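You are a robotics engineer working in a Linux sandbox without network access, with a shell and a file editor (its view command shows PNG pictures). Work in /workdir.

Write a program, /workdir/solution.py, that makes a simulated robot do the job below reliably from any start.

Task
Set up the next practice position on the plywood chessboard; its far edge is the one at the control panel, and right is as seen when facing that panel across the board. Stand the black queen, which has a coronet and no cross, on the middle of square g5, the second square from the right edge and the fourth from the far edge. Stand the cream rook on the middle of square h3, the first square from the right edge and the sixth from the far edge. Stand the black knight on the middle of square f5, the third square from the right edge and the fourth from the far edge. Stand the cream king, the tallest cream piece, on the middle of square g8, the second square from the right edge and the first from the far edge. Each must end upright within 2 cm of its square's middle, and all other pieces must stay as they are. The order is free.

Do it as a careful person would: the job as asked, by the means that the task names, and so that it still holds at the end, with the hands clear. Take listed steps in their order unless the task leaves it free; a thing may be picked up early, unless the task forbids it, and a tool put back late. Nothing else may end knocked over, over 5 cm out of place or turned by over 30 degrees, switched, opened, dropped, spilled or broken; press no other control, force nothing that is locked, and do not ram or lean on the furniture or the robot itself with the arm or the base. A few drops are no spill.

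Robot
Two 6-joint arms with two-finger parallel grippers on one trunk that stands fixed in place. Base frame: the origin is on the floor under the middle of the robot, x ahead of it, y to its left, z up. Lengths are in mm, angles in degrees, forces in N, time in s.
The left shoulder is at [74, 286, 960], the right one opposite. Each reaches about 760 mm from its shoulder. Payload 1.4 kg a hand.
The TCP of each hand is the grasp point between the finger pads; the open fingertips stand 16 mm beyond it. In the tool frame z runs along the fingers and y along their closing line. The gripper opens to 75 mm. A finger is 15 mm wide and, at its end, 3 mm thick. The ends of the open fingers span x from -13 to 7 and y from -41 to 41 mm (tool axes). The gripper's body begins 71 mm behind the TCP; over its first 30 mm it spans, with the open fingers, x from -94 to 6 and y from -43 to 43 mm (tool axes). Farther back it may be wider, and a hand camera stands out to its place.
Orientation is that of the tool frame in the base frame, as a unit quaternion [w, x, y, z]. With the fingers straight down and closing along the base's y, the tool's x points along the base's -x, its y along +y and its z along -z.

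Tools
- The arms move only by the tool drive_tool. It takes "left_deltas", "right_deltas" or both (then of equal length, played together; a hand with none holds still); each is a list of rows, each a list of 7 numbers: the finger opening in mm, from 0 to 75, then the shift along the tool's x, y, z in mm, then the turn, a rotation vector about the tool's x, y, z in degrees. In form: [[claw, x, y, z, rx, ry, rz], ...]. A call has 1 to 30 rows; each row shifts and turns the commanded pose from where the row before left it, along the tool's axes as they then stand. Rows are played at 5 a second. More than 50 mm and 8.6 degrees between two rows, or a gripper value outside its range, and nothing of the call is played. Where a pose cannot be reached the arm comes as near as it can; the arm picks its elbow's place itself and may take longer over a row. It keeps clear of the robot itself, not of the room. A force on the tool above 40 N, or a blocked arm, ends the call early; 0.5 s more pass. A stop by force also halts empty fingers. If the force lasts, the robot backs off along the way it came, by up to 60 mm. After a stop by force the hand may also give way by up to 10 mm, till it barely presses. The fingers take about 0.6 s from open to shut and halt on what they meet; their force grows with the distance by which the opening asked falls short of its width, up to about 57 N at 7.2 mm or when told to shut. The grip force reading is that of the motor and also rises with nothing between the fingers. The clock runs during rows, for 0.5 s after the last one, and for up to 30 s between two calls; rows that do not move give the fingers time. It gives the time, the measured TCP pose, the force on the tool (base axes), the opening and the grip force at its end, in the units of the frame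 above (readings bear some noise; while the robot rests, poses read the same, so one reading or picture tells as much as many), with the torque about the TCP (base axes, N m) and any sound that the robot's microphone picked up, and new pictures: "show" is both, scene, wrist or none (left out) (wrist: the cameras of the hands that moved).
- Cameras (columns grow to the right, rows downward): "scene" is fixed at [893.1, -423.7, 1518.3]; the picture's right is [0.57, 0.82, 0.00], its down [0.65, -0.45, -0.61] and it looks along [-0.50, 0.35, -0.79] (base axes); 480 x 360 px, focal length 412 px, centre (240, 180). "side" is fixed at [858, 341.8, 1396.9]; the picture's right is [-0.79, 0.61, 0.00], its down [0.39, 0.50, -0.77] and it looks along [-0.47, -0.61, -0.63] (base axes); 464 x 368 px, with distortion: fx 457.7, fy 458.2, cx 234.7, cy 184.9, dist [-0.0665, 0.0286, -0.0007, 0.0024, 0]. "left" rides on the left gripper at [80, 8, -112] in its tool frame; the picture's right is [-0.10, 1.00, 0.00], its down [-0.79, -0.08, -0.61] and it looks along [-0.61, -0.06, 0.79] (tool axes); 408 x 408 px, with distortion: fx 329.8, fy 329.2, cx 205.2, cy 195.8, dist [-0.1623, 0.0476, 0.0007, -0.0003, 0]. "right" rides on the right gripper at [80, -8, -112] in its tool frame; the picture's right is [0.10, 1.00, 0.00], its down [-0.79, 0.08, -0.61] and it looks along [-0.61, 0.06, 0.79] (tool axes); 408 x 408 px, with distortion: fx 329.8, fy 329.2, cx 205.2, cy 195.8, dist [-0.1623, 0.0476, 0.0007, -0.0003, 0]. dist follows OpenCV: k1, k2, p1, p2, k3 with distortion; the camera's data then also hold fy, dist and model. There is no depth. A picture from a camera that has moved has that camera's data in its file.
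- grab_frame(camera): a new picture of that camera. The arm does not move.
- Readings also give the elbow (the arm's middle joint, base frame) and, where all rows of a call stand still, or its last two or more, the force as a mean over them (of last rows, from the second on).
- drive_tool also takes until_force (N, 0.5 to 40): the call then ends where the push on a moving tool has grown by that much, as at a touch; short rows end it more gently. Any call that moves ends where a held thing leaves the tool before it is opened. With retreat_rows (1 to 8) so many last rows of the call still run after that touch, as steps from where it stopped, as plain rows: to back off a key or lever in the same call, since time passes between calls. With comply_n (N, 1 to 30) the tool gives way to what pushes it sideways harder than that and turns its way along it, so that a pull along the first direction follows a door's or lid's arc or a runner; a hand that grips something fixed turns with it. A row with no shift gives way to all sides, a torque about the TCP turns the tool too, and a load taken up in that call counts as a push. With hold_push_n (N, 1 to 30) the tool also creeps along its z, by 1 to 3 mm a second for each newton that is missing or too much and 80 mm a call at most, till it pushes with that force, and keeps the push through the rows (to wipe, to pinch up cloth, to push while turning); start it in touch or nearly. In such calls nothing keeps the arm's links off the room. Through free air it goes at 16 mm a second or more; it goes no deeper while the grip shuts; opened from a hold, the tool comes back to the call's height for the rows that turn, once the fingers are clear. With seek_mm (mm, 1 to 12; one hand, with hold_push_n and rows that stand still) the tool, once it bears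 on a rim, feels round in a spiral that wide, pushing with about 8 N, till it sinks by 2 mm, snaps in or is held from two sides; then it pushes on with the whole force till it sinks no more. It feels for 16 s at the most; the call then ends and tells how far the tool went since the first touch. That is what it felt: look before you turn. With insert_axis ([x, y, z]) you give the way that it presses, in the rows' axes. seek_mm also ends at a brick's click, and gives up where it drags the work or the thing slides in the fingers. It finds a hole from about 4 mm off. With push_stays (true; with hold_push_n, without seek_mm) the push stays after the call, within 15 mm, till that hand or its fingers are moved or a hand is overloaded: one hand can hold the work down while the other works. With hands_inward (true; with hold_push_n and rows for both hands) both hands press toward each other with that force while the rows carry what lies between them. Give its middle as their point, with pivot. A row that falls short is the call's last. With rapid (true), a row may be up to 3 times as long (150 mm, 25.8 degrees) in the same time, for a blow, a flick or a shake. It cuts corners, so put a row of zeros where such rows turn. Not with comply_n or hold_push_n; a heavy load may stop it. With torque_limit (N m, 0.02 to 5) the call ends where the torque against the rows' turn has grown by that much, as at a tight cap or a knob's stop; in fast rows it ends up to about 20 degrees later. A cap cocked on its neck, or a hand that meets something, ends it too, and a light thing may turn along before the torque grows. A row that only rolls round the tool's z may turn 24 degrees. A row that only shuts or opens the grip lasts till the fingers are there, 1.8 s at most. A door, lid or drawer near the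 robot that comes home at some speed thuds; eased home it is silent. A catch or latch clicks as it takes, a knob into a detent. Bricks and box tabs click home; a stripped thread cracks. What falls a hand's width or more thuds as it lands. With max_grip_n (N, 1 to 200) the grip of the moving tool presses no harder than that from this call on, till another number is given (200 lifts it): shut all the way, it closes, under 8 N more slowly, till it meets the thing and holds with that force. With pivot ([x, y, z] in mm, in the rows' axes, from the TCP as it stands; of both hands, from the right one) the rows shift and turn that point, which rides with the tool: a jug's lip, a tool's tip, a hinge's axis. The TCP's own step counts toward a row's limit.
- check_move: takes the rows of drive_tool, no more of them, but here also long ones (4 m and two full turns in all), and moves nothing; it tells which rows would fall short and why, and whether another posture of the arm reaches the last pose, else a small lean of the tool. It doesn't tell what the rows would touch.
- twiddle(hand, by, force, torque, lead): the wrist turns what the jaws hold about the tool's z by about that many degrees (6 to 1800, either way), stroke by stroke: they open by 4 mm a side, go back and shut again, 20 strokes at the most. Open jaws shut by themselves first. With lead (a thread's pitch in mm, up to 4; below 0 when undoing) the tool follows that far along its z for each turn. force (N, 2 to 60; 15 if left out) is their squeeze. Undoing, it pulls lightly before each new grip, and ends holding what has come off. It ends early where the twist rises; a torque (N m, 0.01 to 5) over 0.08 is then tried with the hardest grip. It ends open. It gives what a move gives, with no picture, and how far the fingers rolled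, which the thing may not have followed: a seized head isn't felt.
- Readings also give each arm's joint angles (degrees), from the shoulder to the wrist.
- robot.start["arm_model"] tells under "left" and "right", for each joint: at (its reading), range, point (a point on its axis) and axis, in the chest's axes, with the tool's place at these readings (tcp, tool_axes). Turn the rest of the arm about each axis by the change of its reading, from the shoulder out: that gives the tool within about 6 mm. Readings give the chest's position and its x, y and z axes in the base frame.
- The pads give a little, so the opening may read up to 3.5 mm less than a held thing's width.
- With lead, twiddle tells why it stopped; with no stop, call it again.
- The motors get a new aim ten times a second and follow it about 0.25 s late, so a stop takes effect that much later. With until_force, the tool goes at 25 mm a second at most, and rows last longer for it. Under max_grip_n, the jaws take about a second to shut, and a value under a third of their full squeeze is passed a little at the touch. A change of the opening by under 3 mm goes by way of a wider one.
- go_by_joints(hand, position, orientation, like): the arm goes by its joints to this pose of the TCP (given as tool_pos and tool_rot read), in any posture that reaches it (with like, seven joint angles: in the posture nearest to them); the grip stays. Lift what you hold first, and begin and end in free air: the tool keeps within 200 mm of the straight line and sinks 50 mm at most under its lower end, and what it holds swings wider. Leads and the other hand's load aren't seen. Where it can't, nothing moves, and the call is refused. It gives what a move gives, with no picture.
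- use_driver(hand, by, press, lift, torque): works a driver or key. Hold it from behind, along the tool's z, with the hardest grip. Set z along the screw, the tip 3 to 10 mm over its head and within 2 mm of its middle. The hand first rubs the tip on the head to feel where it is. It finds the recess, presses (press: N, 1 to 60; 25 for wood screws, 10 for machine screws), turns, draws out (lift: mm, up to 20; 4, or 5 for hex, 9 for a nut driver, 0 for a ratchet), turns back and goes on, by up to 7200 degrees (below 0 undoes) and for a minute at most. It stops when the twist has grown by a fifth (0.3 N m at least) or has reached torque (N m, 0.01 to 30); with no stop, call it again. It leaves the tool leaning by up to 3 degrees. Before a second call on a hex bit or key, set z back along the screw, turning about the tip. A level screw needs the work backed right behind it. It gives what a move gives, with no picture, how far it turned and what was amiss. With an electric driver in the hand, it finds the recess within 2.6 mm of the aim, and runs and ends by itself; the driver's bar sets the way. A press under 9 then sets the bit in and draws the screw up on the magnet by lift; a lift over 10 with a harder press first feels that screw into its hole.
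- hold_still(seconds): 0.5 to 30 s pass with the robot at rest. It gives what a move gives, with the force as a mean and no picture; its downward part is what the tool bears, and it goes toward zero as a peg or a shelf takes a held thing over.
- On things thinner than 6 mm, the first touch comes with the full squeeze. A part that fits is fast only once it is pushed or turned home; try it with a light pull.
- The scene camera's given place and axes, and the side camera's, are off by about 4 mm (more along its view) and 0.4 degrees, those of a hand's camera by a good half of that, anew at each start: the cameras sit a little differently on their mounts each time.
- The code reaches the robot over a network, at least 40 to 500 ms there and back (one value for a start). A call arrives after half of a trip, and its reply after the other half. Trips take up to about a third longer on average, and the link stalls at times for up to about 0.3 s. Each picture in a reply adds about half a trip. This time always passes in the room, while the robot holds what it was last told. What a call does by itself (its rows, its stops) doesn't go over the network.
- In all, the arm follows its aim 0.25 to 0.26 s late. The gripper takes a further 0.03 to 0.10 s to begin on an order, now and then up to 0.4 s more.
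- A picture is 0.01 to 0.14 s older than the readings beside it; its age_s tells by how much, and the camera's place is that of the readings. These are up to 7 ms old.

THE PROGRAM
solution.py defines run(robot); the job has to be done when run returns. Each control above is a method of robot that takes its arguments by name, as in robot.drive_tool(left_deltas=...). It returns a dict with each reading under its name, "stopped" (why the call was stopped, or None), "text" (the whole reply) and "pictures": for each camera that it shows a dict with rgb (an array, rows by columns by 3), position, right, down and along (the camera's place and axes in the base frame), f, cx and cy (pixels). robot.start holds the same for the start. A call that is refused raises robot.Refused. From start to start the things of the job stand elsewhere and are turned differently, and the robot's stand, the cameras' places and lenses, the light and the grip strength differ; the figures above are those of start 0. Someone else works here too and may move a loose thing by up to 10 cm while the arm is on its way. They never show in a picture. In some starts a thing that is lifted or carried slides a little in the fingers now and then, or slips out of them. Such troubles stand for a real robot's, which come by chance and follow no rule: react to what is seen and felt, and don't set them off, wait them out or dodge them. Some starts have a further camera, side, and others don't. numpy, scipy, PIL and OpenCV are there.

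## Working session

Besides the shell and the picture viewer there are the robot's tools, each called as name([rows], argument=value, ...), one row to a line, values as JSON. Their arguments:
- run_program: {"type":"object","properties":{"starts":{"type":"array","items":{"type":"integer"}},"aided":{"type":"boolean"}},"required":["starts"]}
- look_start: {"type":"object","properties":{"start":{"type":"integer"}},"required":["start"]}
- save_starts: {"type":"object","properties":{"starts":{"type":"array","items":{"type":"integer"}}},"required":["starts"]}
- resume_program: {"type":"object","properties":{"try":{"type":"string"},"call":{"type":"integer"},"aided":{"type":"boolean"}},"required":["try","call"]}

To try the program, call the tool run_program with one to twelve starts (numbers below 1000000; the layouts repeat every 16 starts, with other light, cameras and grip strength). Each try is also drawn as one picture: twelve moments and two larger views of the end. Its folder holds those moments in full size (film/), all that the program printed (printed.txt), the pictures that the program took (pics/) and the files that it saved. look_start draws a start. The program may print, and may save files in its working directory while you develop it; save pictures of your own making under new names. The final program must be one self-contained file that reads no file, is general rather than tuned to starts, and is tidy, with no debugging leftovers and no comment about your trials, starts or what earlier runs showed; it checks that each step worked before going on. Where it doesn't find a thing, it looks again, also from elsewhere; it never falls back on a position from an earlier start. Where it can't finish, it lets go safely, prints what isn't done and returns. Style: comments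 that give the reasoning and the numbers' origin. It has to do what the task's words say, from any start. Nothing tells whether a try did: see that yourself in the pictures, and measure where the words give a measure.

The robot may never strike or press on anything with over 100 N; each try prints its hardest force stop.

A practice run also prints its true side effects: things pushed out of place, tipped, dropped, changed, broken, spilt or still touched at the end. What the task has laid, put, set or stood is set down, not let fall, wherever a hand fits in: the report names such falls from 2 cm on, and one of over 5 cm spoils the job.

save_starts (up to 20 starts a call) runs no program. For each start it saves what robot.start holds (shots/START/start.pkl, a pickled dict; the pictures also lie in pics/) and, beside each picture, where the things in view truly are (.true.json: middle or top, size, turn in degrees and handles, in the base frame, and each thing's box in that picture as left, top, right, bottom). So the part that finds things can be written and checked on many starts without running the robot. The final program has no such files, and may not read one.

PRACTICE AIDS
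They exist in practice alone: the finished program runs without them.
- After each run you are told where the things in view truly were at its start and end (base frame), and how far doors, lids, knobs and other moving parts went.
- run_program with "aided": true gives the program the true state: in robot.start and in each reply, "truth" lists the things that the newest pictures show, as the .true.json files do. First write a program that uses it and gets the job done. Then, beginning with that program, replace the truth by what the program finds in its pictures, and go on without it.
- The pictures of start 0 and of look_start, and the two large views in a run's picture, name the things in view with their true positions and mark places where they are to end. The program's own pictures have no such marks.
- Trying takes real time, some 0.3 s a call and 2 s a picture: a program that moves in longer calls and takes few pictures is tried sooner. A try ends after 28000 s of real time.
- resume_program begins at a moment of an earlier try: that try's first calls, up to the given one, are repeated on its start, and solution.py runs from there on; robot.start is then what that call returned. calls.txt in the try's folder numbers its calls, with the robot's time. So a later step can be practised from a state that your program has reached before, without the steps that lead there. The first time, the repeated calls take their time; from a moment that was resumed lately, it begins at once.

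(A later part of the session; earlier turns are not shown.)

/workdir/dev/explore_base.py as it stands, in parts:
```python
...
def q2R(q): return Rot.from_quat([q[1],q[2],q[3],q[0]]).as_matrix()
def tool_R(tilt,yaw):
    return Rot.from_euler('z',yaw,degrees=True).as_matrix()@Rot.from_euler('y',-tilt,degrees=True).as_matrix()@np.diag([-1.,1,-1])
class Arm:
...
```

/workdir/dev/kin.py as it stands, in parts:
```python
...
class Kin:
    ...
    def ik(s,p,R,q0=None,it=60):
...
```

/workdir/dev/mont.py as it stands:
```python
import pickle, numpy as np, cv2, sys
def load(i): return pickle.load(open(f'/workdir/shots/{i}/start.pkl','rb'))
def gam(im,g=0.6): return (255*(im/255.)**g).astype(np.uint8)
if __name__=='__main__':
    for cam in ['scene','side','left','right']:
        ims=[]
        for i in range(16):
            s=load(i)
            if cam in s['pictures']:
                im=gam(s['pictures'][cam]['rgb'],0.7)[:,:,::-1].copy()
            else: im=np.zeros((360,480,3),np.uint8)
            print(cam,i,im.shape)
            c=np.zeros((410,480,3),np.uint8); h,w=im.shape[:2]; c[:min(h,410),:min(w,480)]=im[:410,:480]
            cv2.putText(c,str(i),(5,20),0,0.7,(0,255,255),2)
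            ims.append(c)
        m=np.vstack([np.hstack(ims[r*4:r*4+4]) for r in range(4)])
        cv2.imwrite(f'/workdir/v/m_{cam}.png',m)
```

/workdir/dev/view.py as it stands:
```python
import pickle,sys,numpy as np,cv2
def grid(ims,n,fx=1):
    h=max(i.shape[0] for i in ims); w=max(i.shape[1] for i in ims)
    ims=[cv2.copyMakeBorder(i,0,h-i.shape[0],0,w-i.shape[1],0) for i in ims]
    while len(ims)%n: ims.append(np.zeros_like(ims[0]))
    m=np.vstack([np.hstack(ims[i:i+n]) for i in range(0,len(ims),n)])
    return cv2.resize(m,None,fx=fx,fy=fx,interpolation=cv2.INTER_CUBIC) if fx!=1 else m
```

View /workdir/v/a.png

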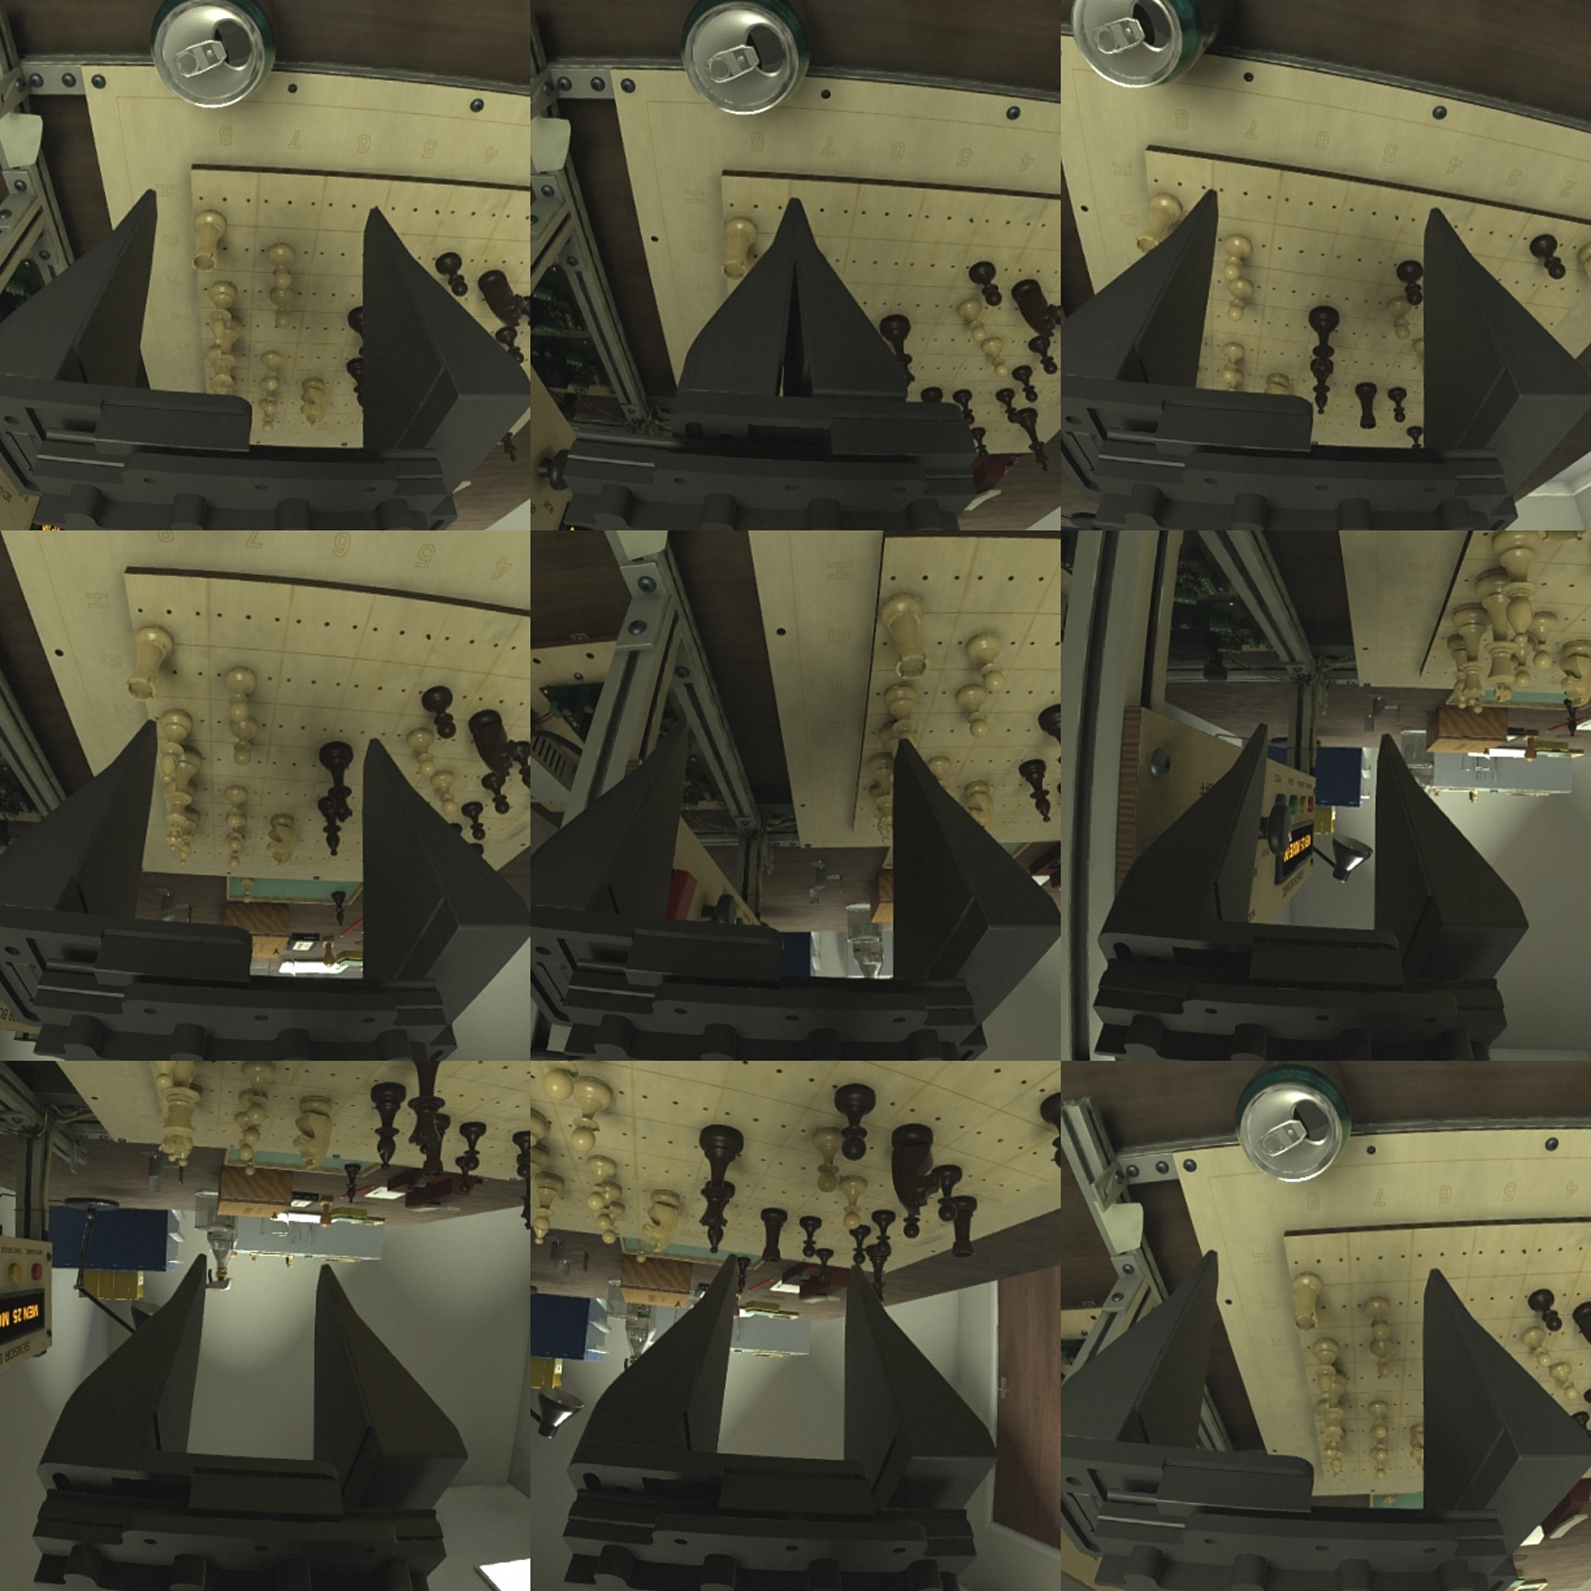

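```bash
cd /workdir; python3 - <<'E'
import sys; sys.path.insert(0,'dev')
from view import *; from mont import load
st,log=pickle.load(open('runs/002_start0/log.pkl','rb'))
ims=[o['pictures']['right']['rgb'] for o in log if 'right' in o.get('pictures',{})]
sel=[ims[3][:300],ims[7][:300],load(3)['pictures']['scene']['rgb'][100:,:408],load(7)['pictures']['scene']['rgb'][100:,72:]]
out=[]
for im in sel:
    f=np.log(cv2.GaussianBlur(im.astype(np.float32),(0,0),0.8)+3)
    a=f[...,1]-f[...,2]; b=f[...,0]-f[...,1]
    def n(x,lo,hi): return cv2.applyColorMap(np.clip((x-lo)/(hi-lo)*255,0,255).astype(np.uint8),cv2.COLORMAP_TURBO)
    m=f[...,1]>np.percentile(f[...,1],70)
    out+=[np.clip(im[:,:,::-1]*1.6,0,255).astype(np.uint8),n(a,np.median(a[m])-0.2,np.median(a[m])+0.4),n(b,np.median(b[m])-0.08,np.median(b[m])+0.16)]
cv2.imwrite('v/a.png',grid(out,3,1.4))
E
```

```text
(no output)
```

View /workdir/v/a.png

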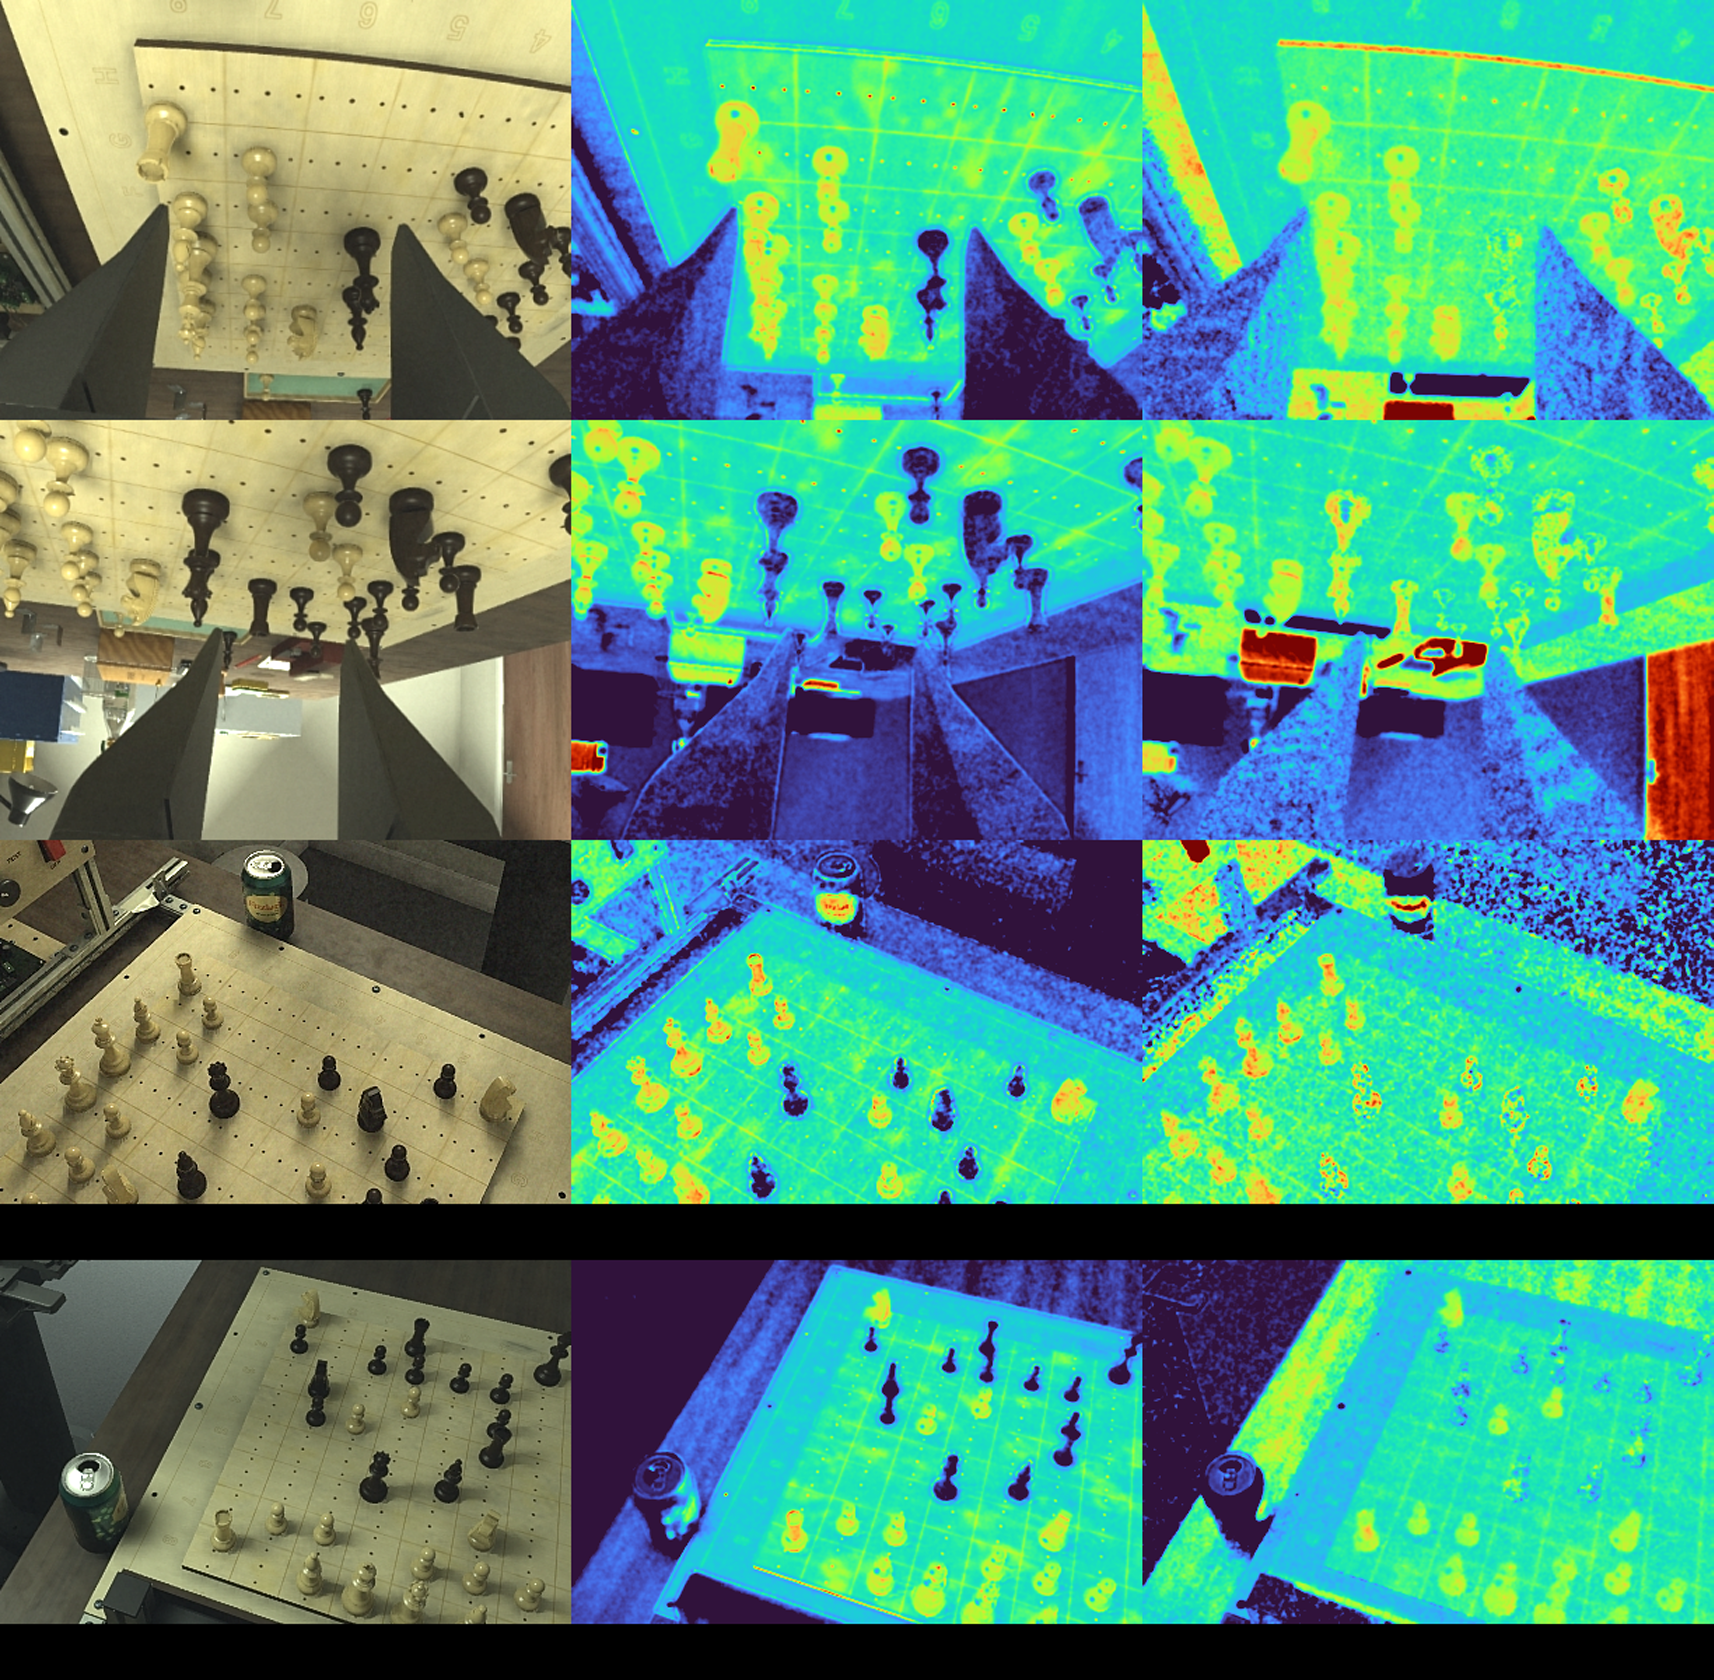

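```bash
cd /workdir; python3 - <<'E'
import sys; sys.path.insert(0,'dev')
from mont import *; from kin import *
s=load(0); k=Kin(s,'right')
print('min tilt for yaw 0 (radial)')
for z in (835,860,900,940,980,1020,1060):
    out=[]
    for x in range(400,761,40):
        best=None
        for tilt in range(-30,91,3):
            q,e=k.ik(np.array((x,-300,z),float),tool_R(tilt,0))
            if e<1 and q[3]>20 and q[4]<84: best=tilt;break
        out.append(f'{x}:{best}')
    print(z,' '.join(out))
print('yaw 90 / -90 with radial lean')
for z in (900,940,980,1020):
  for roll in (90,-90):
    out=[]
    for x in range(480,761,40):
        best=None
        for tilt in range(-30,91,3):
            R=tool_R(tilt,0)@Rot.from_euler('z',roll,degrees=True).as_matrix()
            q,e=k.ik(np.array((x,-250,z),float),R)
            if e<1 and q[3]>20 and q[4]<84: best=tilt;break
        out.append(f'{x}:{best}')
    print(z,roll,' '.join(out))
E
```

```text
min tilt for yaw 0 (radial)
835 400:-24 440:-15 480:-9 520:-3 560:6 600:15 640:24 680:36 720:45 760:54
860 400:-21 440:-15 480:-6 520:0 560:9 600:18 640:27 680:36 720:45 760:57
900 400:-15 440:-9 480:-3 520:3 560:12 600:21 640:30 680:39 720:48 760:57
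940 400:-9 440:-3 480:3 520:9 560:15 600:24 640:33 680:42 720:51 760:60
980 400:0 440:3 480:9 520:15 560:21 600:30 640:36 680:45 720:54 760:63
1020 400:6 440:9 480:15 520:18 560:27 600:33 640:42 680:51 720:57 760:69
1060 400:15 440:18 480:21 520:27 560:33 600:39 640:48 680:54 720:63 760:72
yaw 90 / -90 with radial lean
900 90 480:-9 520:-3 560:3 600:9 640:18 680:27 720:39 760:48
900 -90 480:-6 520:-3 560:6 600:12 640:21 680:30 720:39 760:51
940 90 480:-3 520:3 560:6 600:15 640:24 680:30 720:42 760:51
940 -90 480:-3 520:3 560:9 600:15 640:24 680:33 720:42 760:54
980 90 480:3 520:6 560:12 600:18 640:27 680:36 720:45 760:54
980 -90 480:3 520:9 560:15 600:21 640:30 680:36 720:45 760:57
1020 90 480:9 520:12 560:18 600:24 640:30 680:39 720:48 760:57
1020 -90 480:9 520:15 560:18 600:24 640:33 680:42 720:51 760:60
```

```bash
cd /workdir; cat dev/kin.py dev/explore_base.py > solution.py; cat >> solution.py <<'E'
def run(robot):
    a=Arm(robot,'right'); k=Kin(robot.start,'right')
    last=[robot.start]
    def go(p,R,**kw):
        o=last[0]; a.p=np.array(o['right_tool_pos']); a.R=q2R(o['right_tool_rot'])
        q,e=k.ik(np.array(p,float),R,o['right_joint angles'])
        if e>1: print('unreachable',p,e); return
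        last[0]=a.go(p,R,**kw); print('   ik',q.round(1))
        if 'out of reach' in last[0]['text']: print('OUT OF REACH')
    def roll(t,y,r): return tool_R(t,y)@Rot.from_euler('z',r,degrees=True).as_matrix()
    T={t['name']:np.array(t.get('centre',t.get('top'))) for t in robot.start['truth']}
    oy=T['square g five'][1]+127
    def P(x,y,z): return (x,y+oy,z)
    go(P(440,-200,975),tool_R(8,10),show='wrist',hold=2)
    if abs(robot.start['pictures']['scene']['position'][0]-893.1)<0.1:
        for d in ([0,0,0],[0,0,1],[0,0,-1],[1,0,0],[-1,0,0],[0,1,0],[0,-1,0]):
            print('steps',d)
            for i in range(8): last[0]=a.go(a.p+d,a.R)
    go(P(500,-270,935),tool_R(10,0),show='wrist',hold=2)
    go(P(500,-270,935),tool_R(10,45),show='wrist',hold=2)
    go(P(480,-100,935),tool_R(16,10),show='wrist',hold=2)
    go(P(460,-120,935),tool_R(10,-40),show='wrist',hold=2)
    go(P(600,-170,950),roll(33,10,0),show='wrist',hold=2)
    go(P(620,-170,950),roll(36,10,80),show='wrist',hold=2)
    go(P(600,-170,950),roll(33,10,0))
    go(P(620,-200,950),roll(36,10,-80),show='wrist',hold=2)
    go(P(600,-200,950),roll(33,10,0))
    go(T['white rook']*[1,1,0]+[-15,0,900],tool_R(20,5),w=45,show='both',hold=2)
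    go(T['white king']*[1,1,0]+[-45,5,935],tool_R(50,0),show='wrist',hold=2)
    go(T['white king']*[1,1,0]+[-15,5,915],tool_R(50,0),show='both',hold=2)
    go(T['black queen']*[1,1,0]+[-45,-10,925],tool_R(57,12),show='wrist',hold=2)
    go(T['black queen']*[1,1,0]+[-15,-4,910],tool_R(57,12),show='both',hold=2)
    go(T['black knight']*[1,1,0]+[-35,-15,915],tool_R(45,25),show='wrist',hold=2)
    go(T['black knight']*[1,1,0]+[-10,-5,895],tool_R(45,25),show='both',hold=2)
    go(P(440,-200,975),tool_R(8,10),w=75,show='both',hold=2)
    pickle.dump((dict(robot.start),a.log),open('log.pkl','wb'))
E
```

```text
(no output)
```

run_program(starts=[0], aided=true)

```text
start 0: the program ran to its end; ended at 97 s after 74 calls; force stops 0; side effects: none; picture: runs/003_start0/film.png
truly, at the start (base frame, mm): black queen middle [699.0, -145.0, 829.0], turned 60.0 degrees; square g five top [615.0, -127.0, 791.0], turned 180.0 degrees; white rook middle [585.0, -301.0, 818.0], turned -38.0 degrees; square h three top [561.0, -19.0, 791.0], turned 180.0 degrees; black knight middle [638.0, -22.0, 820.0], turned 132.0 degrees; square f five top [669.0, -127.0, 791.0], turned 180.0 degrees; white king middle [720.0, -287.0, 834.0], turned 76.0 degrees; square g eight top [615.0, -289.0, 791.0], turned 180.0 degrees; ring pull middle [425.0, -298.0, 869.0], turned to -0.0 degrees (shut 0.0, open 80.0); open soda can middle [422.0, -290.0, 810.0], turned -156.0 degrees; scrap of masking tape middle [506.0, -445.0, 797.0], turned 180.0 degrees; white knight middle [561.0, 91.0, 820.0], turned 142.0 degrees; black pawn middle [563.0, 35.0, 813.0], turned -130.0 degrees; board power switch middle [612.0, -430.0, 972.0], turned to 11.0 degrees (shut -11.0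, open 11.0); white pawn middle [616.0, -238.0, 813.0], turned -50.0 degrees; black pawn middle [618.0, -78.0, 813.0], turned 180.0 degrees
truly, at the end (base frame, mm): black queen middle [699.0, -145.0, 829.0], turned 60.0 degrees; square g five top [615.0, -127.0, 791.0], turned 180.0 degrees; white rook middle [585.0, -301.0, 818.0], turned -38.0 degrees; square h three top [561.0, -19.0, 791.0], turned 180.0 degrees; black knight middle [638.0, -22.0, 820.0], turned 132.0 degrees; square f five top [669.0, -127.0, 791.0], turned 180.0 degrees; white king middle [720.0, -287.0, 834.0], turned 76.0 degrees; square g eight top [615.0, -289.0, 791.0], turned 180.0 degrees; ring pull middle [425.0, -298.0, 869.0], turned to -0.0 degrees (shut 0.0, open 80.0); open soda can middle [422.0, -290.0, 810.0], turned -156.0 degrees; white pawn middle [616.0, -238.0, 813.0], turned -50.0 degrees; black pawn middle [618.0, -78.0, 813.0], turned 180.0 degrees; white pawn middle [670.0, -233.0, 813.0], turned -170.0 degrees; board power switch middle [612.0, -430.0, 972.0], turned to 11.0 degrees (shut -11.0, open 11.0); white bishop middle [669.0, -291.0, 824.0], turned 70.0 degrees; white pawn middle [667.0, -74.0, 813.0], turned 20.0 degrees
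truly, parts that move: ring pull turns from 0 (shut) to 80 (open) degrees: -0 at the start, -0 to -0 on the way, -0 at the end; board power switch turns from -11 (shut) to 11 (open) degrees: 11 at the start, 11 to 11 on the way, 11 at the end; mode dial turns from 0 (shut) to 110 (open) degrees: 0 at the start, 0 to 0 on the way, 0 at the end; piece button slides from 0 (shut) to 3 (open) mm: -0 at the start, -0 to -0 on the way, -0 at the end
74.6, 98.9, 62.0] w 75.0 None
   ik [22.6 39.4  0.  60.7 75.3 98.9 62.2]
t 65.3 cmd [ 600. -170.  950.] err [-2.8 -2.9  2.4] [-0.2  0.4 -0.8] F [-13.1, -3.6, -4.1] q [13.8, 46.0, 0.0, 49.7, 51.7, 92.6, 3.8] w 75.0 None
   ik [13.9 46.6  0.  49.4 51.1 92.1  3.3]
t 69.2 cmd [ 620. -170.  950.] err [  1.5   1.6 -10.8] [-0.2  0.6  0.8] F [6.4, 1.7, 0.9] q [8.5, 40.7, 0.0, 67.7, 36.2, 88.8, 78.2] w 75.0 None
   ik [ 8.5 39.4  0.  67.8 36.8 89.1 78.8]
t 72.8 cmd [ 600. -170.  950.] err [ 0.9 -2.   8.2] [ 0.6 -1.  -0.7] F [-4.0, -1.5, -1.5] q [13.7, 45.4, 0.0, 50.0, 50.5, 92.2, 3.8] w 75.0 None
   ik [13.9 46.6  0.  49.3 51.1 92.1  3.3]
t 76.7 cmd [ 620. -200.  950.] err [-0.9  0.7 -9.3] [-0.6  1.   0.3] F [-4.9, -1.9, -1.8] q [15.5, 39.4, 0.0, 69.3, 36.5, 93.2, -76.0] w 75.0 None
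   ik [ 15.4  38.5   0.   69.2  36.4  93.1 -75.7]
t 80.4 cmd [ 600. -200.  950.] err [0.  2.2 8. ] [ 0.2 -1.   0.5] F [5.1, 1.1, 1.1] q [10.7, 43.4, 0.0, 53.5, 49.1, 90.2, 0.3] w 75.0 None
   ik [10.6 44.4  0.  53.3 49.3 90.3  0.5]
t 82.5 cmd [ 570. -301.  900.] err [ 1.3 -2.5  2.7] [-0.1 -0.4 -0.6] F [-0.9, 0.6, -0.5] q [-0.5, 48.2, 0.0, 53.9, 57.6, 88.4, -4.6] w 45.1 None
   ik [-0.2 48.3  0.  54.2 57.5 88.2 -4.9]
t 84.7 cmd [ 675. -282.  935.] err [-1.2 -0.2 -4.6] [0.2 0.9 0.6] F [5.0, -0.4, 0.6] q [1.8, 46.1, 0.0, 62.6, 22.2, 90.7, 1.0] w 45.1 None
   ik [ 2.  45.5  0.  63.2 21.3 91.5  1.3]
t 86.3 cmd [ 705. -282.  915.] err [-0.5  0.8  5.7] [ 0.  -0.7 -0.1] F [-5.8, -0.8, -0.8] q [2.0, 54.5, 0.0, 50.6, 24.2, 91.6, 1.3] w 45.1 None
   ik [ 1.9 55.4  0.  50.  24.6 91.5  1.2]
t 88.5 cmd [ 654. -155.  925.] err [  1.    1.1 -15. ] [-0.1  1.6 -0.1] F [6.2, 1.5, -0.6] q [14.1, 42.5, 0.0, 77.8, 4.3, 91.7, 1.4] w 45.1 None
   ik [14.1 40.4  0.  79.1  3.5 91.8  1.2]
t 89.9 cmd [ 684. -149.  910.] err [-0.1  0.8 20.3] [ 0.5 -2.   0. ] F [-7.4, -2.1, 0.6] q [14.0, 46.5, 0.0, 68.8, 5.6, 91.7, 1.0] w 45.1 None
   ik [14.  48.8  0.  67.8  6.4 91.6  1.1]
t 92.1 cmd [603. -37. 915.] err [ 1.6 -1.5 -2.9] [-0.4 -0.2 -0.3] F [-5.7, -3.3, -1.1] q [26.0, 47.4, 0.0, 62.3, 25.3, 91.3, 0.6] w 45.1 None
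   ik [26.  47.1  0.  62.  25.9 90.7  0.7]
t 93.7 cmd [628. -27. 895.] err [-1.9  0.  -1.4] [-0.2  0.5 -0. ] F [-6.9, -3.7, -0.4] q [25.8, 56.3, 0.0, 49.9, 29.4, 90.6, 0.7] w 45.1 None
   ik [25.8 56.2  0.  50.1 28.7 90.6  0.6]
t 96.8 cmd [ 440. -200.  975.] err [ 3.5  0.  -9.8] [0.1 0.4 0.1] F [4.8, 0.6, 1.2] q [14.4, 31.3, 0.0, 67.1, 74.0, 90.5, 4.2] w 75.0 None
   ik [14.5 30.2  0.  66.5 75.3 90.6  4.5]
```

```bash
cd /workdir; d=$(ls -d runs/* | tail -1); echo $d; cut -c1-150 $d/printed.txt | head -75 | awk '{print}' | cut -c1-110
```

```text
runs/003_start0
t 2.3 cmd [ 440. -200.  975.] err [-4.1 -0.2  1.9] [ 0.2  0.1 -0.2] F [-5.2, -2.3, -1.7] q [14.5, 29.1, 0.0, 6
   ik [14.5 30.2  0.  66.6 75.3 90.6  4.5]
steps [0, 0, 0]
t 3.2 cmd [ 440. -200.  975.] err [-4.  -0.1  1.9] [ 0.2  0.1 -0.2] F [-4.9, -1.7, -1.8] q [14.5, 29.1, 0.0, 6
t 4.1 cmd [ 440. -200.  975.] err [-4.  -0.1  1.9] [ 0.2  0.1 -0.2] F [-5.1, -1.9, -2.6] q [14.5, 29.1, 0.0, 6
t 5.0 cmd [ 440. -200.  975.] err [-4.  -0.1  1.9] [ 0.2  0.1 -0.2] F [-4.2, -1.3, -2.1] q [14.5, 29.1, 0.0, 6
t 5.9 cmd [ 440. -200.  975.] err [-3.9  0.   1.9] [ 0.2  0.1 -0.2] F [-4.5, -1.9, -2.5] q [14.5, 29.1, 0.0, 6
t 6.8 cmd [ 440. -200.  975.] err [-3.9  0.   2. ] [ 0.4 -0.  -0.2] F [-5.2, -1.6, -1.4] q [14.5, 29.1, 0.0, 6
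t 7.7 cmd [ 440. -200.  975.] err [-3.9  0.   2. ] [ 0.4 -0.  -0.2] F [-5.5, -1.2, -1.6] q [14.5, 29.1, 0.0, 6
t 8.5 cmd [ 440. -200.  975.] err [-3.8  0.   2. ] [ 0.4 -0.  -0.2] F [-4.7, -1.4, -2.1] q [14.5, 29.1, 0.0, 6
t 9.4 cmd [ 440. -200.  975.] err [-3.8  0.   2. ] [ 0.4 -0.  -0.2] F [-4.6, -0.9, -2.1] q [14.5, 29.1, 0.0, 6
steps [0, 0, 1]
t 10.3 cmd [ 440. -200.  976.] err [-2.8 -0.1  2.2] [ 0.4 -0.3 -0.2] F [-9.2, -1.6, -4.1] q [14.4, 29.2, 0.0, 
t 11.2 cmd [ 440. -200.  977.] err [-2.8  0.   1.3] [ 0.4 -0.3 -0.2] F [-5.2, -2.2, -1.7] q [14.5, 29.2, 0.0, 
t 12.1 cmd [ 440. -200.  978.] err [-0.8  0.2  2.1] [ 0.5 -0.5 -0.2] F [-7.0, -1.3, -3.8] q [14.4, 29.4, 0.0, 
t 13.0 cmd [ 440. -200.  979.] err [-0.7  0.2  1.9] [ 0.5 -0.5 -0.2] F [-5.6, -2.0, -2.2] q [14.4, 29.5, 0.0, 
t 13.8 cmd [ 440. -200.  980.] err [-0.4 -0.1  2. ] [ 0.5 -0.6 -0.2] F [-6.2, -0.6, -2.2] q [14.4, 29.5, 0.0, 
t 14.9 cmd [ 440. -200.  981.] err [-0.4  0.4  2.3] [ 0.5 -0.5 -0.1] F [-5.1, -1.7, -2.0] q [14.5, 29.6, 0.0, 
t 15.8 cmd [ 440. -200.  982.] err [-0.4  0.3  2.2] [ 0.5 -0.5 -0.1] F [-6.0, -1.2, -2.6] q [14.4, 29.7, 0.0, 
t 16.7 cmd [ 440. -200.  983.] err [-1.   0.4  1. ] [ 0.4 -0.5 -0.2] F [-4.4, -1.8, -1.8] q [14.5, 29.7, 0.0, 
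steps [0, 0, -1]
t 17.6 cmd [ 440. -200.  982.] err [-0.8  0.5  1.6] [ 0.4 -0.4 -0.2] F [-4.6, -1.7, -2.8] q [14.5, 29.8, 0.0, 
t 18.4 cmd [ 440. -200.  981.] err [-0.8  0.6  2.6] [ 0.4 -0.4 -0.2] F [-3.0, -2.0, -0.3] q [14.5, 29.8, 0.0, 
t 19.3 cmd [ 440. -200.  980.] err [-0.1  0.4  3.4] [ 0.5 -0.5 -0.2] F [0.5, -0.3, 1.4] q [14.4, 29.7, 0.0, 65
t 20.2 cmd [ 440. -200.  979.] err [0.4 0.4 3.9] [ 0.5 -0.6 -0.2] F [0.1, 0.5, 1.5] q [14.4, 29.8, 0.0, 65.3, 
t 21.1 cmd [ 440. -200.  978.] err [0.  0.8 4.4] [ 0.5 -0.5 -0.2] F [0.3, -0.3, 3.0] q [14.5, 29.8, 0.0, 65.5,
t 22.0 cmd [ 440. -200.  977.] err [-0.7  0.5  2.8] [ 0.4 -0.4 -0.2] F [5.3, 1.0, 3.2] q [14.5, 29.7, 0.0, 66.
t 22.9 cmd [ 440. -200.  976.] err [-0.6  0.8  2.5] [ 0.4 -0.3 -0.2] F [2.2, -0.1, 1.5] q [14.5, 29.7, 0.0, 66
t 23.8 cmd [ 440. -200.  975.] err [-0.5  0.5  3.4] [ 0.4 -0.3 -0.2] F [-0.2, 0.2, 1.3] q [14.5, 29.7, 0.0, 66
steps [1, 0, 0]
t 24.7 cmd [ 441. -200.  975.] err [-1.5  0.2  3.2] [ 0.3 -0.3 -0.3] F [-6.2, -2.5, -2.2] q [14.4, 29.8, 0.0, 
t 25.6 cmd [ 442. -200.  975.] err [-1.8 -0.2  2. ] [ 0.4 -0.1 -0.3] F [-9.3, -2.8, -2.8] q [14.3, 30.0, 0.0, 
t 26.5 cmd [ 443. -200.  975.] err [-2.4  0.6  2.2] [ 0.4 -0.1 -0.1] F [-5.2, -1.4, -2.3] q [14.4, 30.1, 0.0, 
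t 27.4 cmd [ 444. -200.  975.] err [-1.3  0.9  2.2] [ 0.4 -0.4 -0.2] F [-4.1, -0.3, -2.3] q [14.4, 30.5, 0.0, 
t 28.2 cmd [ 445. -200.  975.] err [-1.2  0.8  2. ] [ 0.4 -0.5 -0.2] F [-7.9, -2.7, -3.2] q [14.4, 30.8, 0.0, 
t 29.2 cmd [ 446. -200.  975.] err [-1.   1.3  1.8] [ 0.4 -0.5 -0.2] F [-5.3, -0.7, -2.4] q [14.4, 31.0, 0.0, 
t 30.0 cmd [ 447. -200.  975.] err [-1.   0.9  2.2] [ 0.4 -0.5 -0.2] F [-6.2, -0.8, -3.0] q [14.3, 31.1, 0.0, 
t 30.9 cmd [ 448. -200.  975.] err [-1.2  1.3  2.4] [ 0.4 -0.5 -0.1] F [-6.5, -1.1, -3.2] q [14.3, 31.3, 0.0, 
steps [-1, 0, 0]
t 31.8 cmd [ 447. -200.  975.] err [-0.2  1.2  2.5] [ 0.4 -0.6 -0.1] F [-5.4, -0.5, -2.8] q [14.3, 31.3, 0.0, 
t 32.7 cmd [ 446. -200.  975.] err [0.7 1.4 2.5] [ 0.4 -0.6 -0.1] F [-1.5, 0.0, 0.5] q [14.4, 31.3, 0.0, 64.2,
t 33.6 cmd [ 445. -200.  975.] err [1.6 1.5 2.6] [ 0.4 -0.6 -0.1] F [1.7, 0.8, 1.0] q [14.4, 31.3, 0.0, 64.3, 
t 34.5 cmd [ 444. -200.  975.] err [0.8 0.9 0.5] [ 0.4 -0.1 -0.1] F [3.3, 1.8, 2.6] q [14.4, 31.2, 0.0, 64.8, 
t 35.4 cmd [ 443. -200.  975.] err [-0.1  0.5 -2.8] [ 0.1  0.3 -0.1] F [4.2, 1.1, 2.4] q [14.4, 31.2, 0.0, 65.
t 36.2 cmd [ 442. -200.  975.] err [ 0.9  0.5 -2.7] [0.1 0.3 0. ] F [3.1, 1.5, 0.9] q [14.4, 31.2, 0.0, 65.7, 
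t 37.1 cmd [ 441. -200.  975.] err [ 0.   0.4 -3.3] [0.  0.6 0. ] F [5.9, 2.0, 1.2] q [14.4, 31.0, 0.0, 66.2, 
t 38.0 cmd [ 440. -200.  975.] err [ 0.1  0.5 -4.4] [0.  0.6 0. ] F [7.1, 1.9, 2.6] q [14.5, 30.8, 0.0, 66.7, 
steps [0, 1, 0]
t 38.9 cmd [ 440. -199.  975.] err [ 0.  -0.1 -4.5] [0.  0.6 0.1] F [3.1, 0.1, 0.3] q [14.5, 30.8, 0.0, 66.6, 
t 39.8 cmd [ 440. -198.  975.] err [-0.3  0.  -4.4] [0.  0.6 0.1] F [1.6, 0.1, -0.6] q [14.7, 30.8, 0.0, 66.6,
t 40.7 cmd [ 440. -197.  975.] err [-0.3 -0.9 -4.4] [0.  0.6 0.1] F [2.8, 0.8, 0.9] q [14.7, 30.8, 0.0, 66.6, 
t 41.6 cmd [ 440. -196.  975.] err [-0.7 -0.4 -4.4] [0.2 0.6 0.1] F [2.3, 0.3, -0.2] q [14.9, 30.8, 0.0, 66.6,
t 42.5 cmd [ 440. -195.  975.] err [-1.  -0.6 -3.9] [0.2 0.6 0.1] F [-1.2, -1.0, -1.7] q [15.0, 30.8, 0.0, 66.
t 43.3 cmd [ 440. -194.  975.] err [-0.8 -0.8 -3.6] [0.2 0.6 0.1] F [-1.2, -0.7, -2.1] q [15.1, 30.8, 0.0, 66.
t 44.2 cmd [ 440. -193.  975.] err [-0.9 -0.9 -3.4] [0.2 0.5 0.1] F [-0.8, -0.5, -2.3] q [15.2, 30.8, 0.0, 66.
t 45.1 cmd [ 440. -192.  975.] err [-1.  -0.9 -3.4] [0.2 0.5 0.1] F [-1.0, -0.6, -1.1] q [15.4, 30.8, 0.0, 66.
steps [0, -1, 0]
t 46.0 cmd [ 440. -193.  975.] err [-1.  -0.1 -3.4] [0.2 0.5 0.1] F [-0.7, -0.5, -2.5] q [15.3, 30.8, 0.0, 66.
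t 46.9 cmd [ 440. -194.  975.] err [-0.9  0.9 -3.3] [0.2 0.5 0.1] F [-0.5, -0.6, -1.7] q [15.3, 30.8, 0.0, 66.
t 47.7 cmd [ 440. -195.  975.] err [-0.9  1.1 -3.3] [0.2 0.5 0. ] F [-1.8, -0.7, -1.5] q [15.2, 30.8, 0.0, 66.
t 48.6 cmd [ 440. -196.  975.] err [-0.7  1.7 -3.3] [ 0.2  0.5 -0.1] F [-0.7, 0.7, -0.7] q [15.2, 30.8, 0.0, 6
t 49.5 cmd [ 440. -197.  975.] err [-0.7  2.4 -3.3] [ 0.2  0.5 -0.1] F [1.9, 1.6, 1.7] q [15.1, 30.8, 0.0, 66.
t 50.4 cmd [ 440. -198.  975.] err [-0.6  3.1 -3.3] [ 0.2  0.5 -0.1] F [2.5, 1.4, 1.0] q [15.0, 30.8, 0.0, 66.
t 51.2 cmd [ 440. -199.  975.] err [-0.2  2.4 -3.1] [ 0.2  0.5 -0.1] F [2.9, 0.5, 0.9] q [14.8, 30.8, 0.0, 66.
t 52.1 cmd [ 440. -200.  975.] err [ 0.2  2.1 -3.4] [ 0.2  0.5 -0.1] F [3.8, 1.6, 1.2] q [14.7, 30.7, 0.0, 66.
t 54.0 cmd [ 500. -270.  935.] err [-4.1 -0.3  7.7] [ 0.  -0.6  0. ] F [-5.0, -0.9, -1.1] q [3.8, 38.7, 0.0, 6
   ik [ 3.8 40.4  0.  59.2 70.4 90.7  3.7]
t 56.8 cmd [ 500. -270.  935.] err [ 4.8 -3.2  0.9] [-0.4 -0.6 -0.6] F [-6.0, -0.9, -2.3] q [4.8, 40.9, 0.0, 5
   ik [  5.1  40.3   0.   59.3  72.7  83.6 -39.4]
t 59.1 cmd [ 480. -100.  935.] err [-4.6  2.4  1.4] [0.5 0.6 1. ] F [-3.4, -2.5, -0.6] q [25.9, 39.7, 0.0, 60.
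   ik [25.6 40.2  0.  59.8 64.5 94.2 15. ]
t 62.1 cmd [ 460. -120.  935.] err [ 2.5  1.4 -3.3] [-0.  -0.3  0.2] F [0.6, 1.0, 0.3] q [22.6, 39.9, 0.0, 60.
   ik [22.6 39.4  0.  60.7 75.3 98.9 62.2]
t 65.3 cmd [ 600. -170.  950.] err [-2.8 -2.9  2.4] [-0.2  0.4 -0.8] F [-13.1, -3.6, -4.1] q [13.8, 46.0, 0.0,
   ik [13.9 46.6  0.  49.4 51.1 92.1  3.3]
```

```bash
cd /workdir; cat > dev/cam.py <<'E'
import numpy as np, cv2, json, glob, pickle
class Cam:
    def __init__(s,pic):
        s.rgb=pic['rgb']; s.pos=np.array(pic['position'],float)
        M=np.array([pic['right'],pic['down'],pic['along']],float)
        u,_,vt=np.linalg.svd(M); s.R=u@vt
        s.f=np.array([pic['f'],pic.get('fy',pic['f'])]); s.c=np.array([pic['cx'],pic['cy']]); s.d=np.array(pic.get('dist',np.zeros(5)),float)
    def project(s,P):
        X=(P-s.pos)@s.R.T; z=np.maximum(X[...,2],1e-3); x=X[...,0]/z; y=X[...,1]/z
        r2=x*x+y*y; k1,k2,p1,p2,k3=s.d; g=1+r2*(k1+r2*(k2+r2*k3))
        return np.stack([x*g+2*p1*x*y+p2*(r2+2*x*x),y*g+p1*(r2+2*y*y)+2*p2*x*y],-1)*s.f+s.c
def truth(i):
    T={}
    for f in glob.glob(f'/workdir/shots/{i}/pics/*.true.json'):
        for t in json.load(open(f))['things']:
            T[(t['name'],tuple(t.get('centre',t.get('top'))))]=t
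    return list(T.values())
def board_centre(T):
    g=[t for t in T if t['name']=='square g five'][0]['top']
    return np.array([g[0]+135,g[1]+27,g[2]])
E
python3 - <<'E'
import sys; sys.path.insert(0,'dev')
from cam import *; from mont import load; from view import grid
out=[]
for i,c in [(11,'scene'),(4,'scene'),(1,'side'),(10,'side')]:
    cam=Cam(load(i)['pictures'][c]); o=board_centre(truth(i))
    g=np.arange(-360,360,0.8)
    X,Y=np.meshgrid(g,g); P=np.stack([X,-Y,0*X],-1)+o
    uv=cam.project(P).astype(np.float32)
    im=cv2.remap(cam.rgb,uv[...,0],uv[...,1],cv2.INTER_CUBIC)
    im=np.clip(im[:,:,::-1]*1.7,0,255).astype(np.uint8).copy()
    for k in range(-4,5):
        for l in range(-4,5):
            cv2.drawMarker(im,(int((k*54+360)/0.8),int((l*54+360)/0.8)),(0,0,255),cv2.MARKER_CROSS,7,1)
    out.append(im)
cv2.imwrite('v/a.png',grid(out,2))
E
```

```text
(no output)
```

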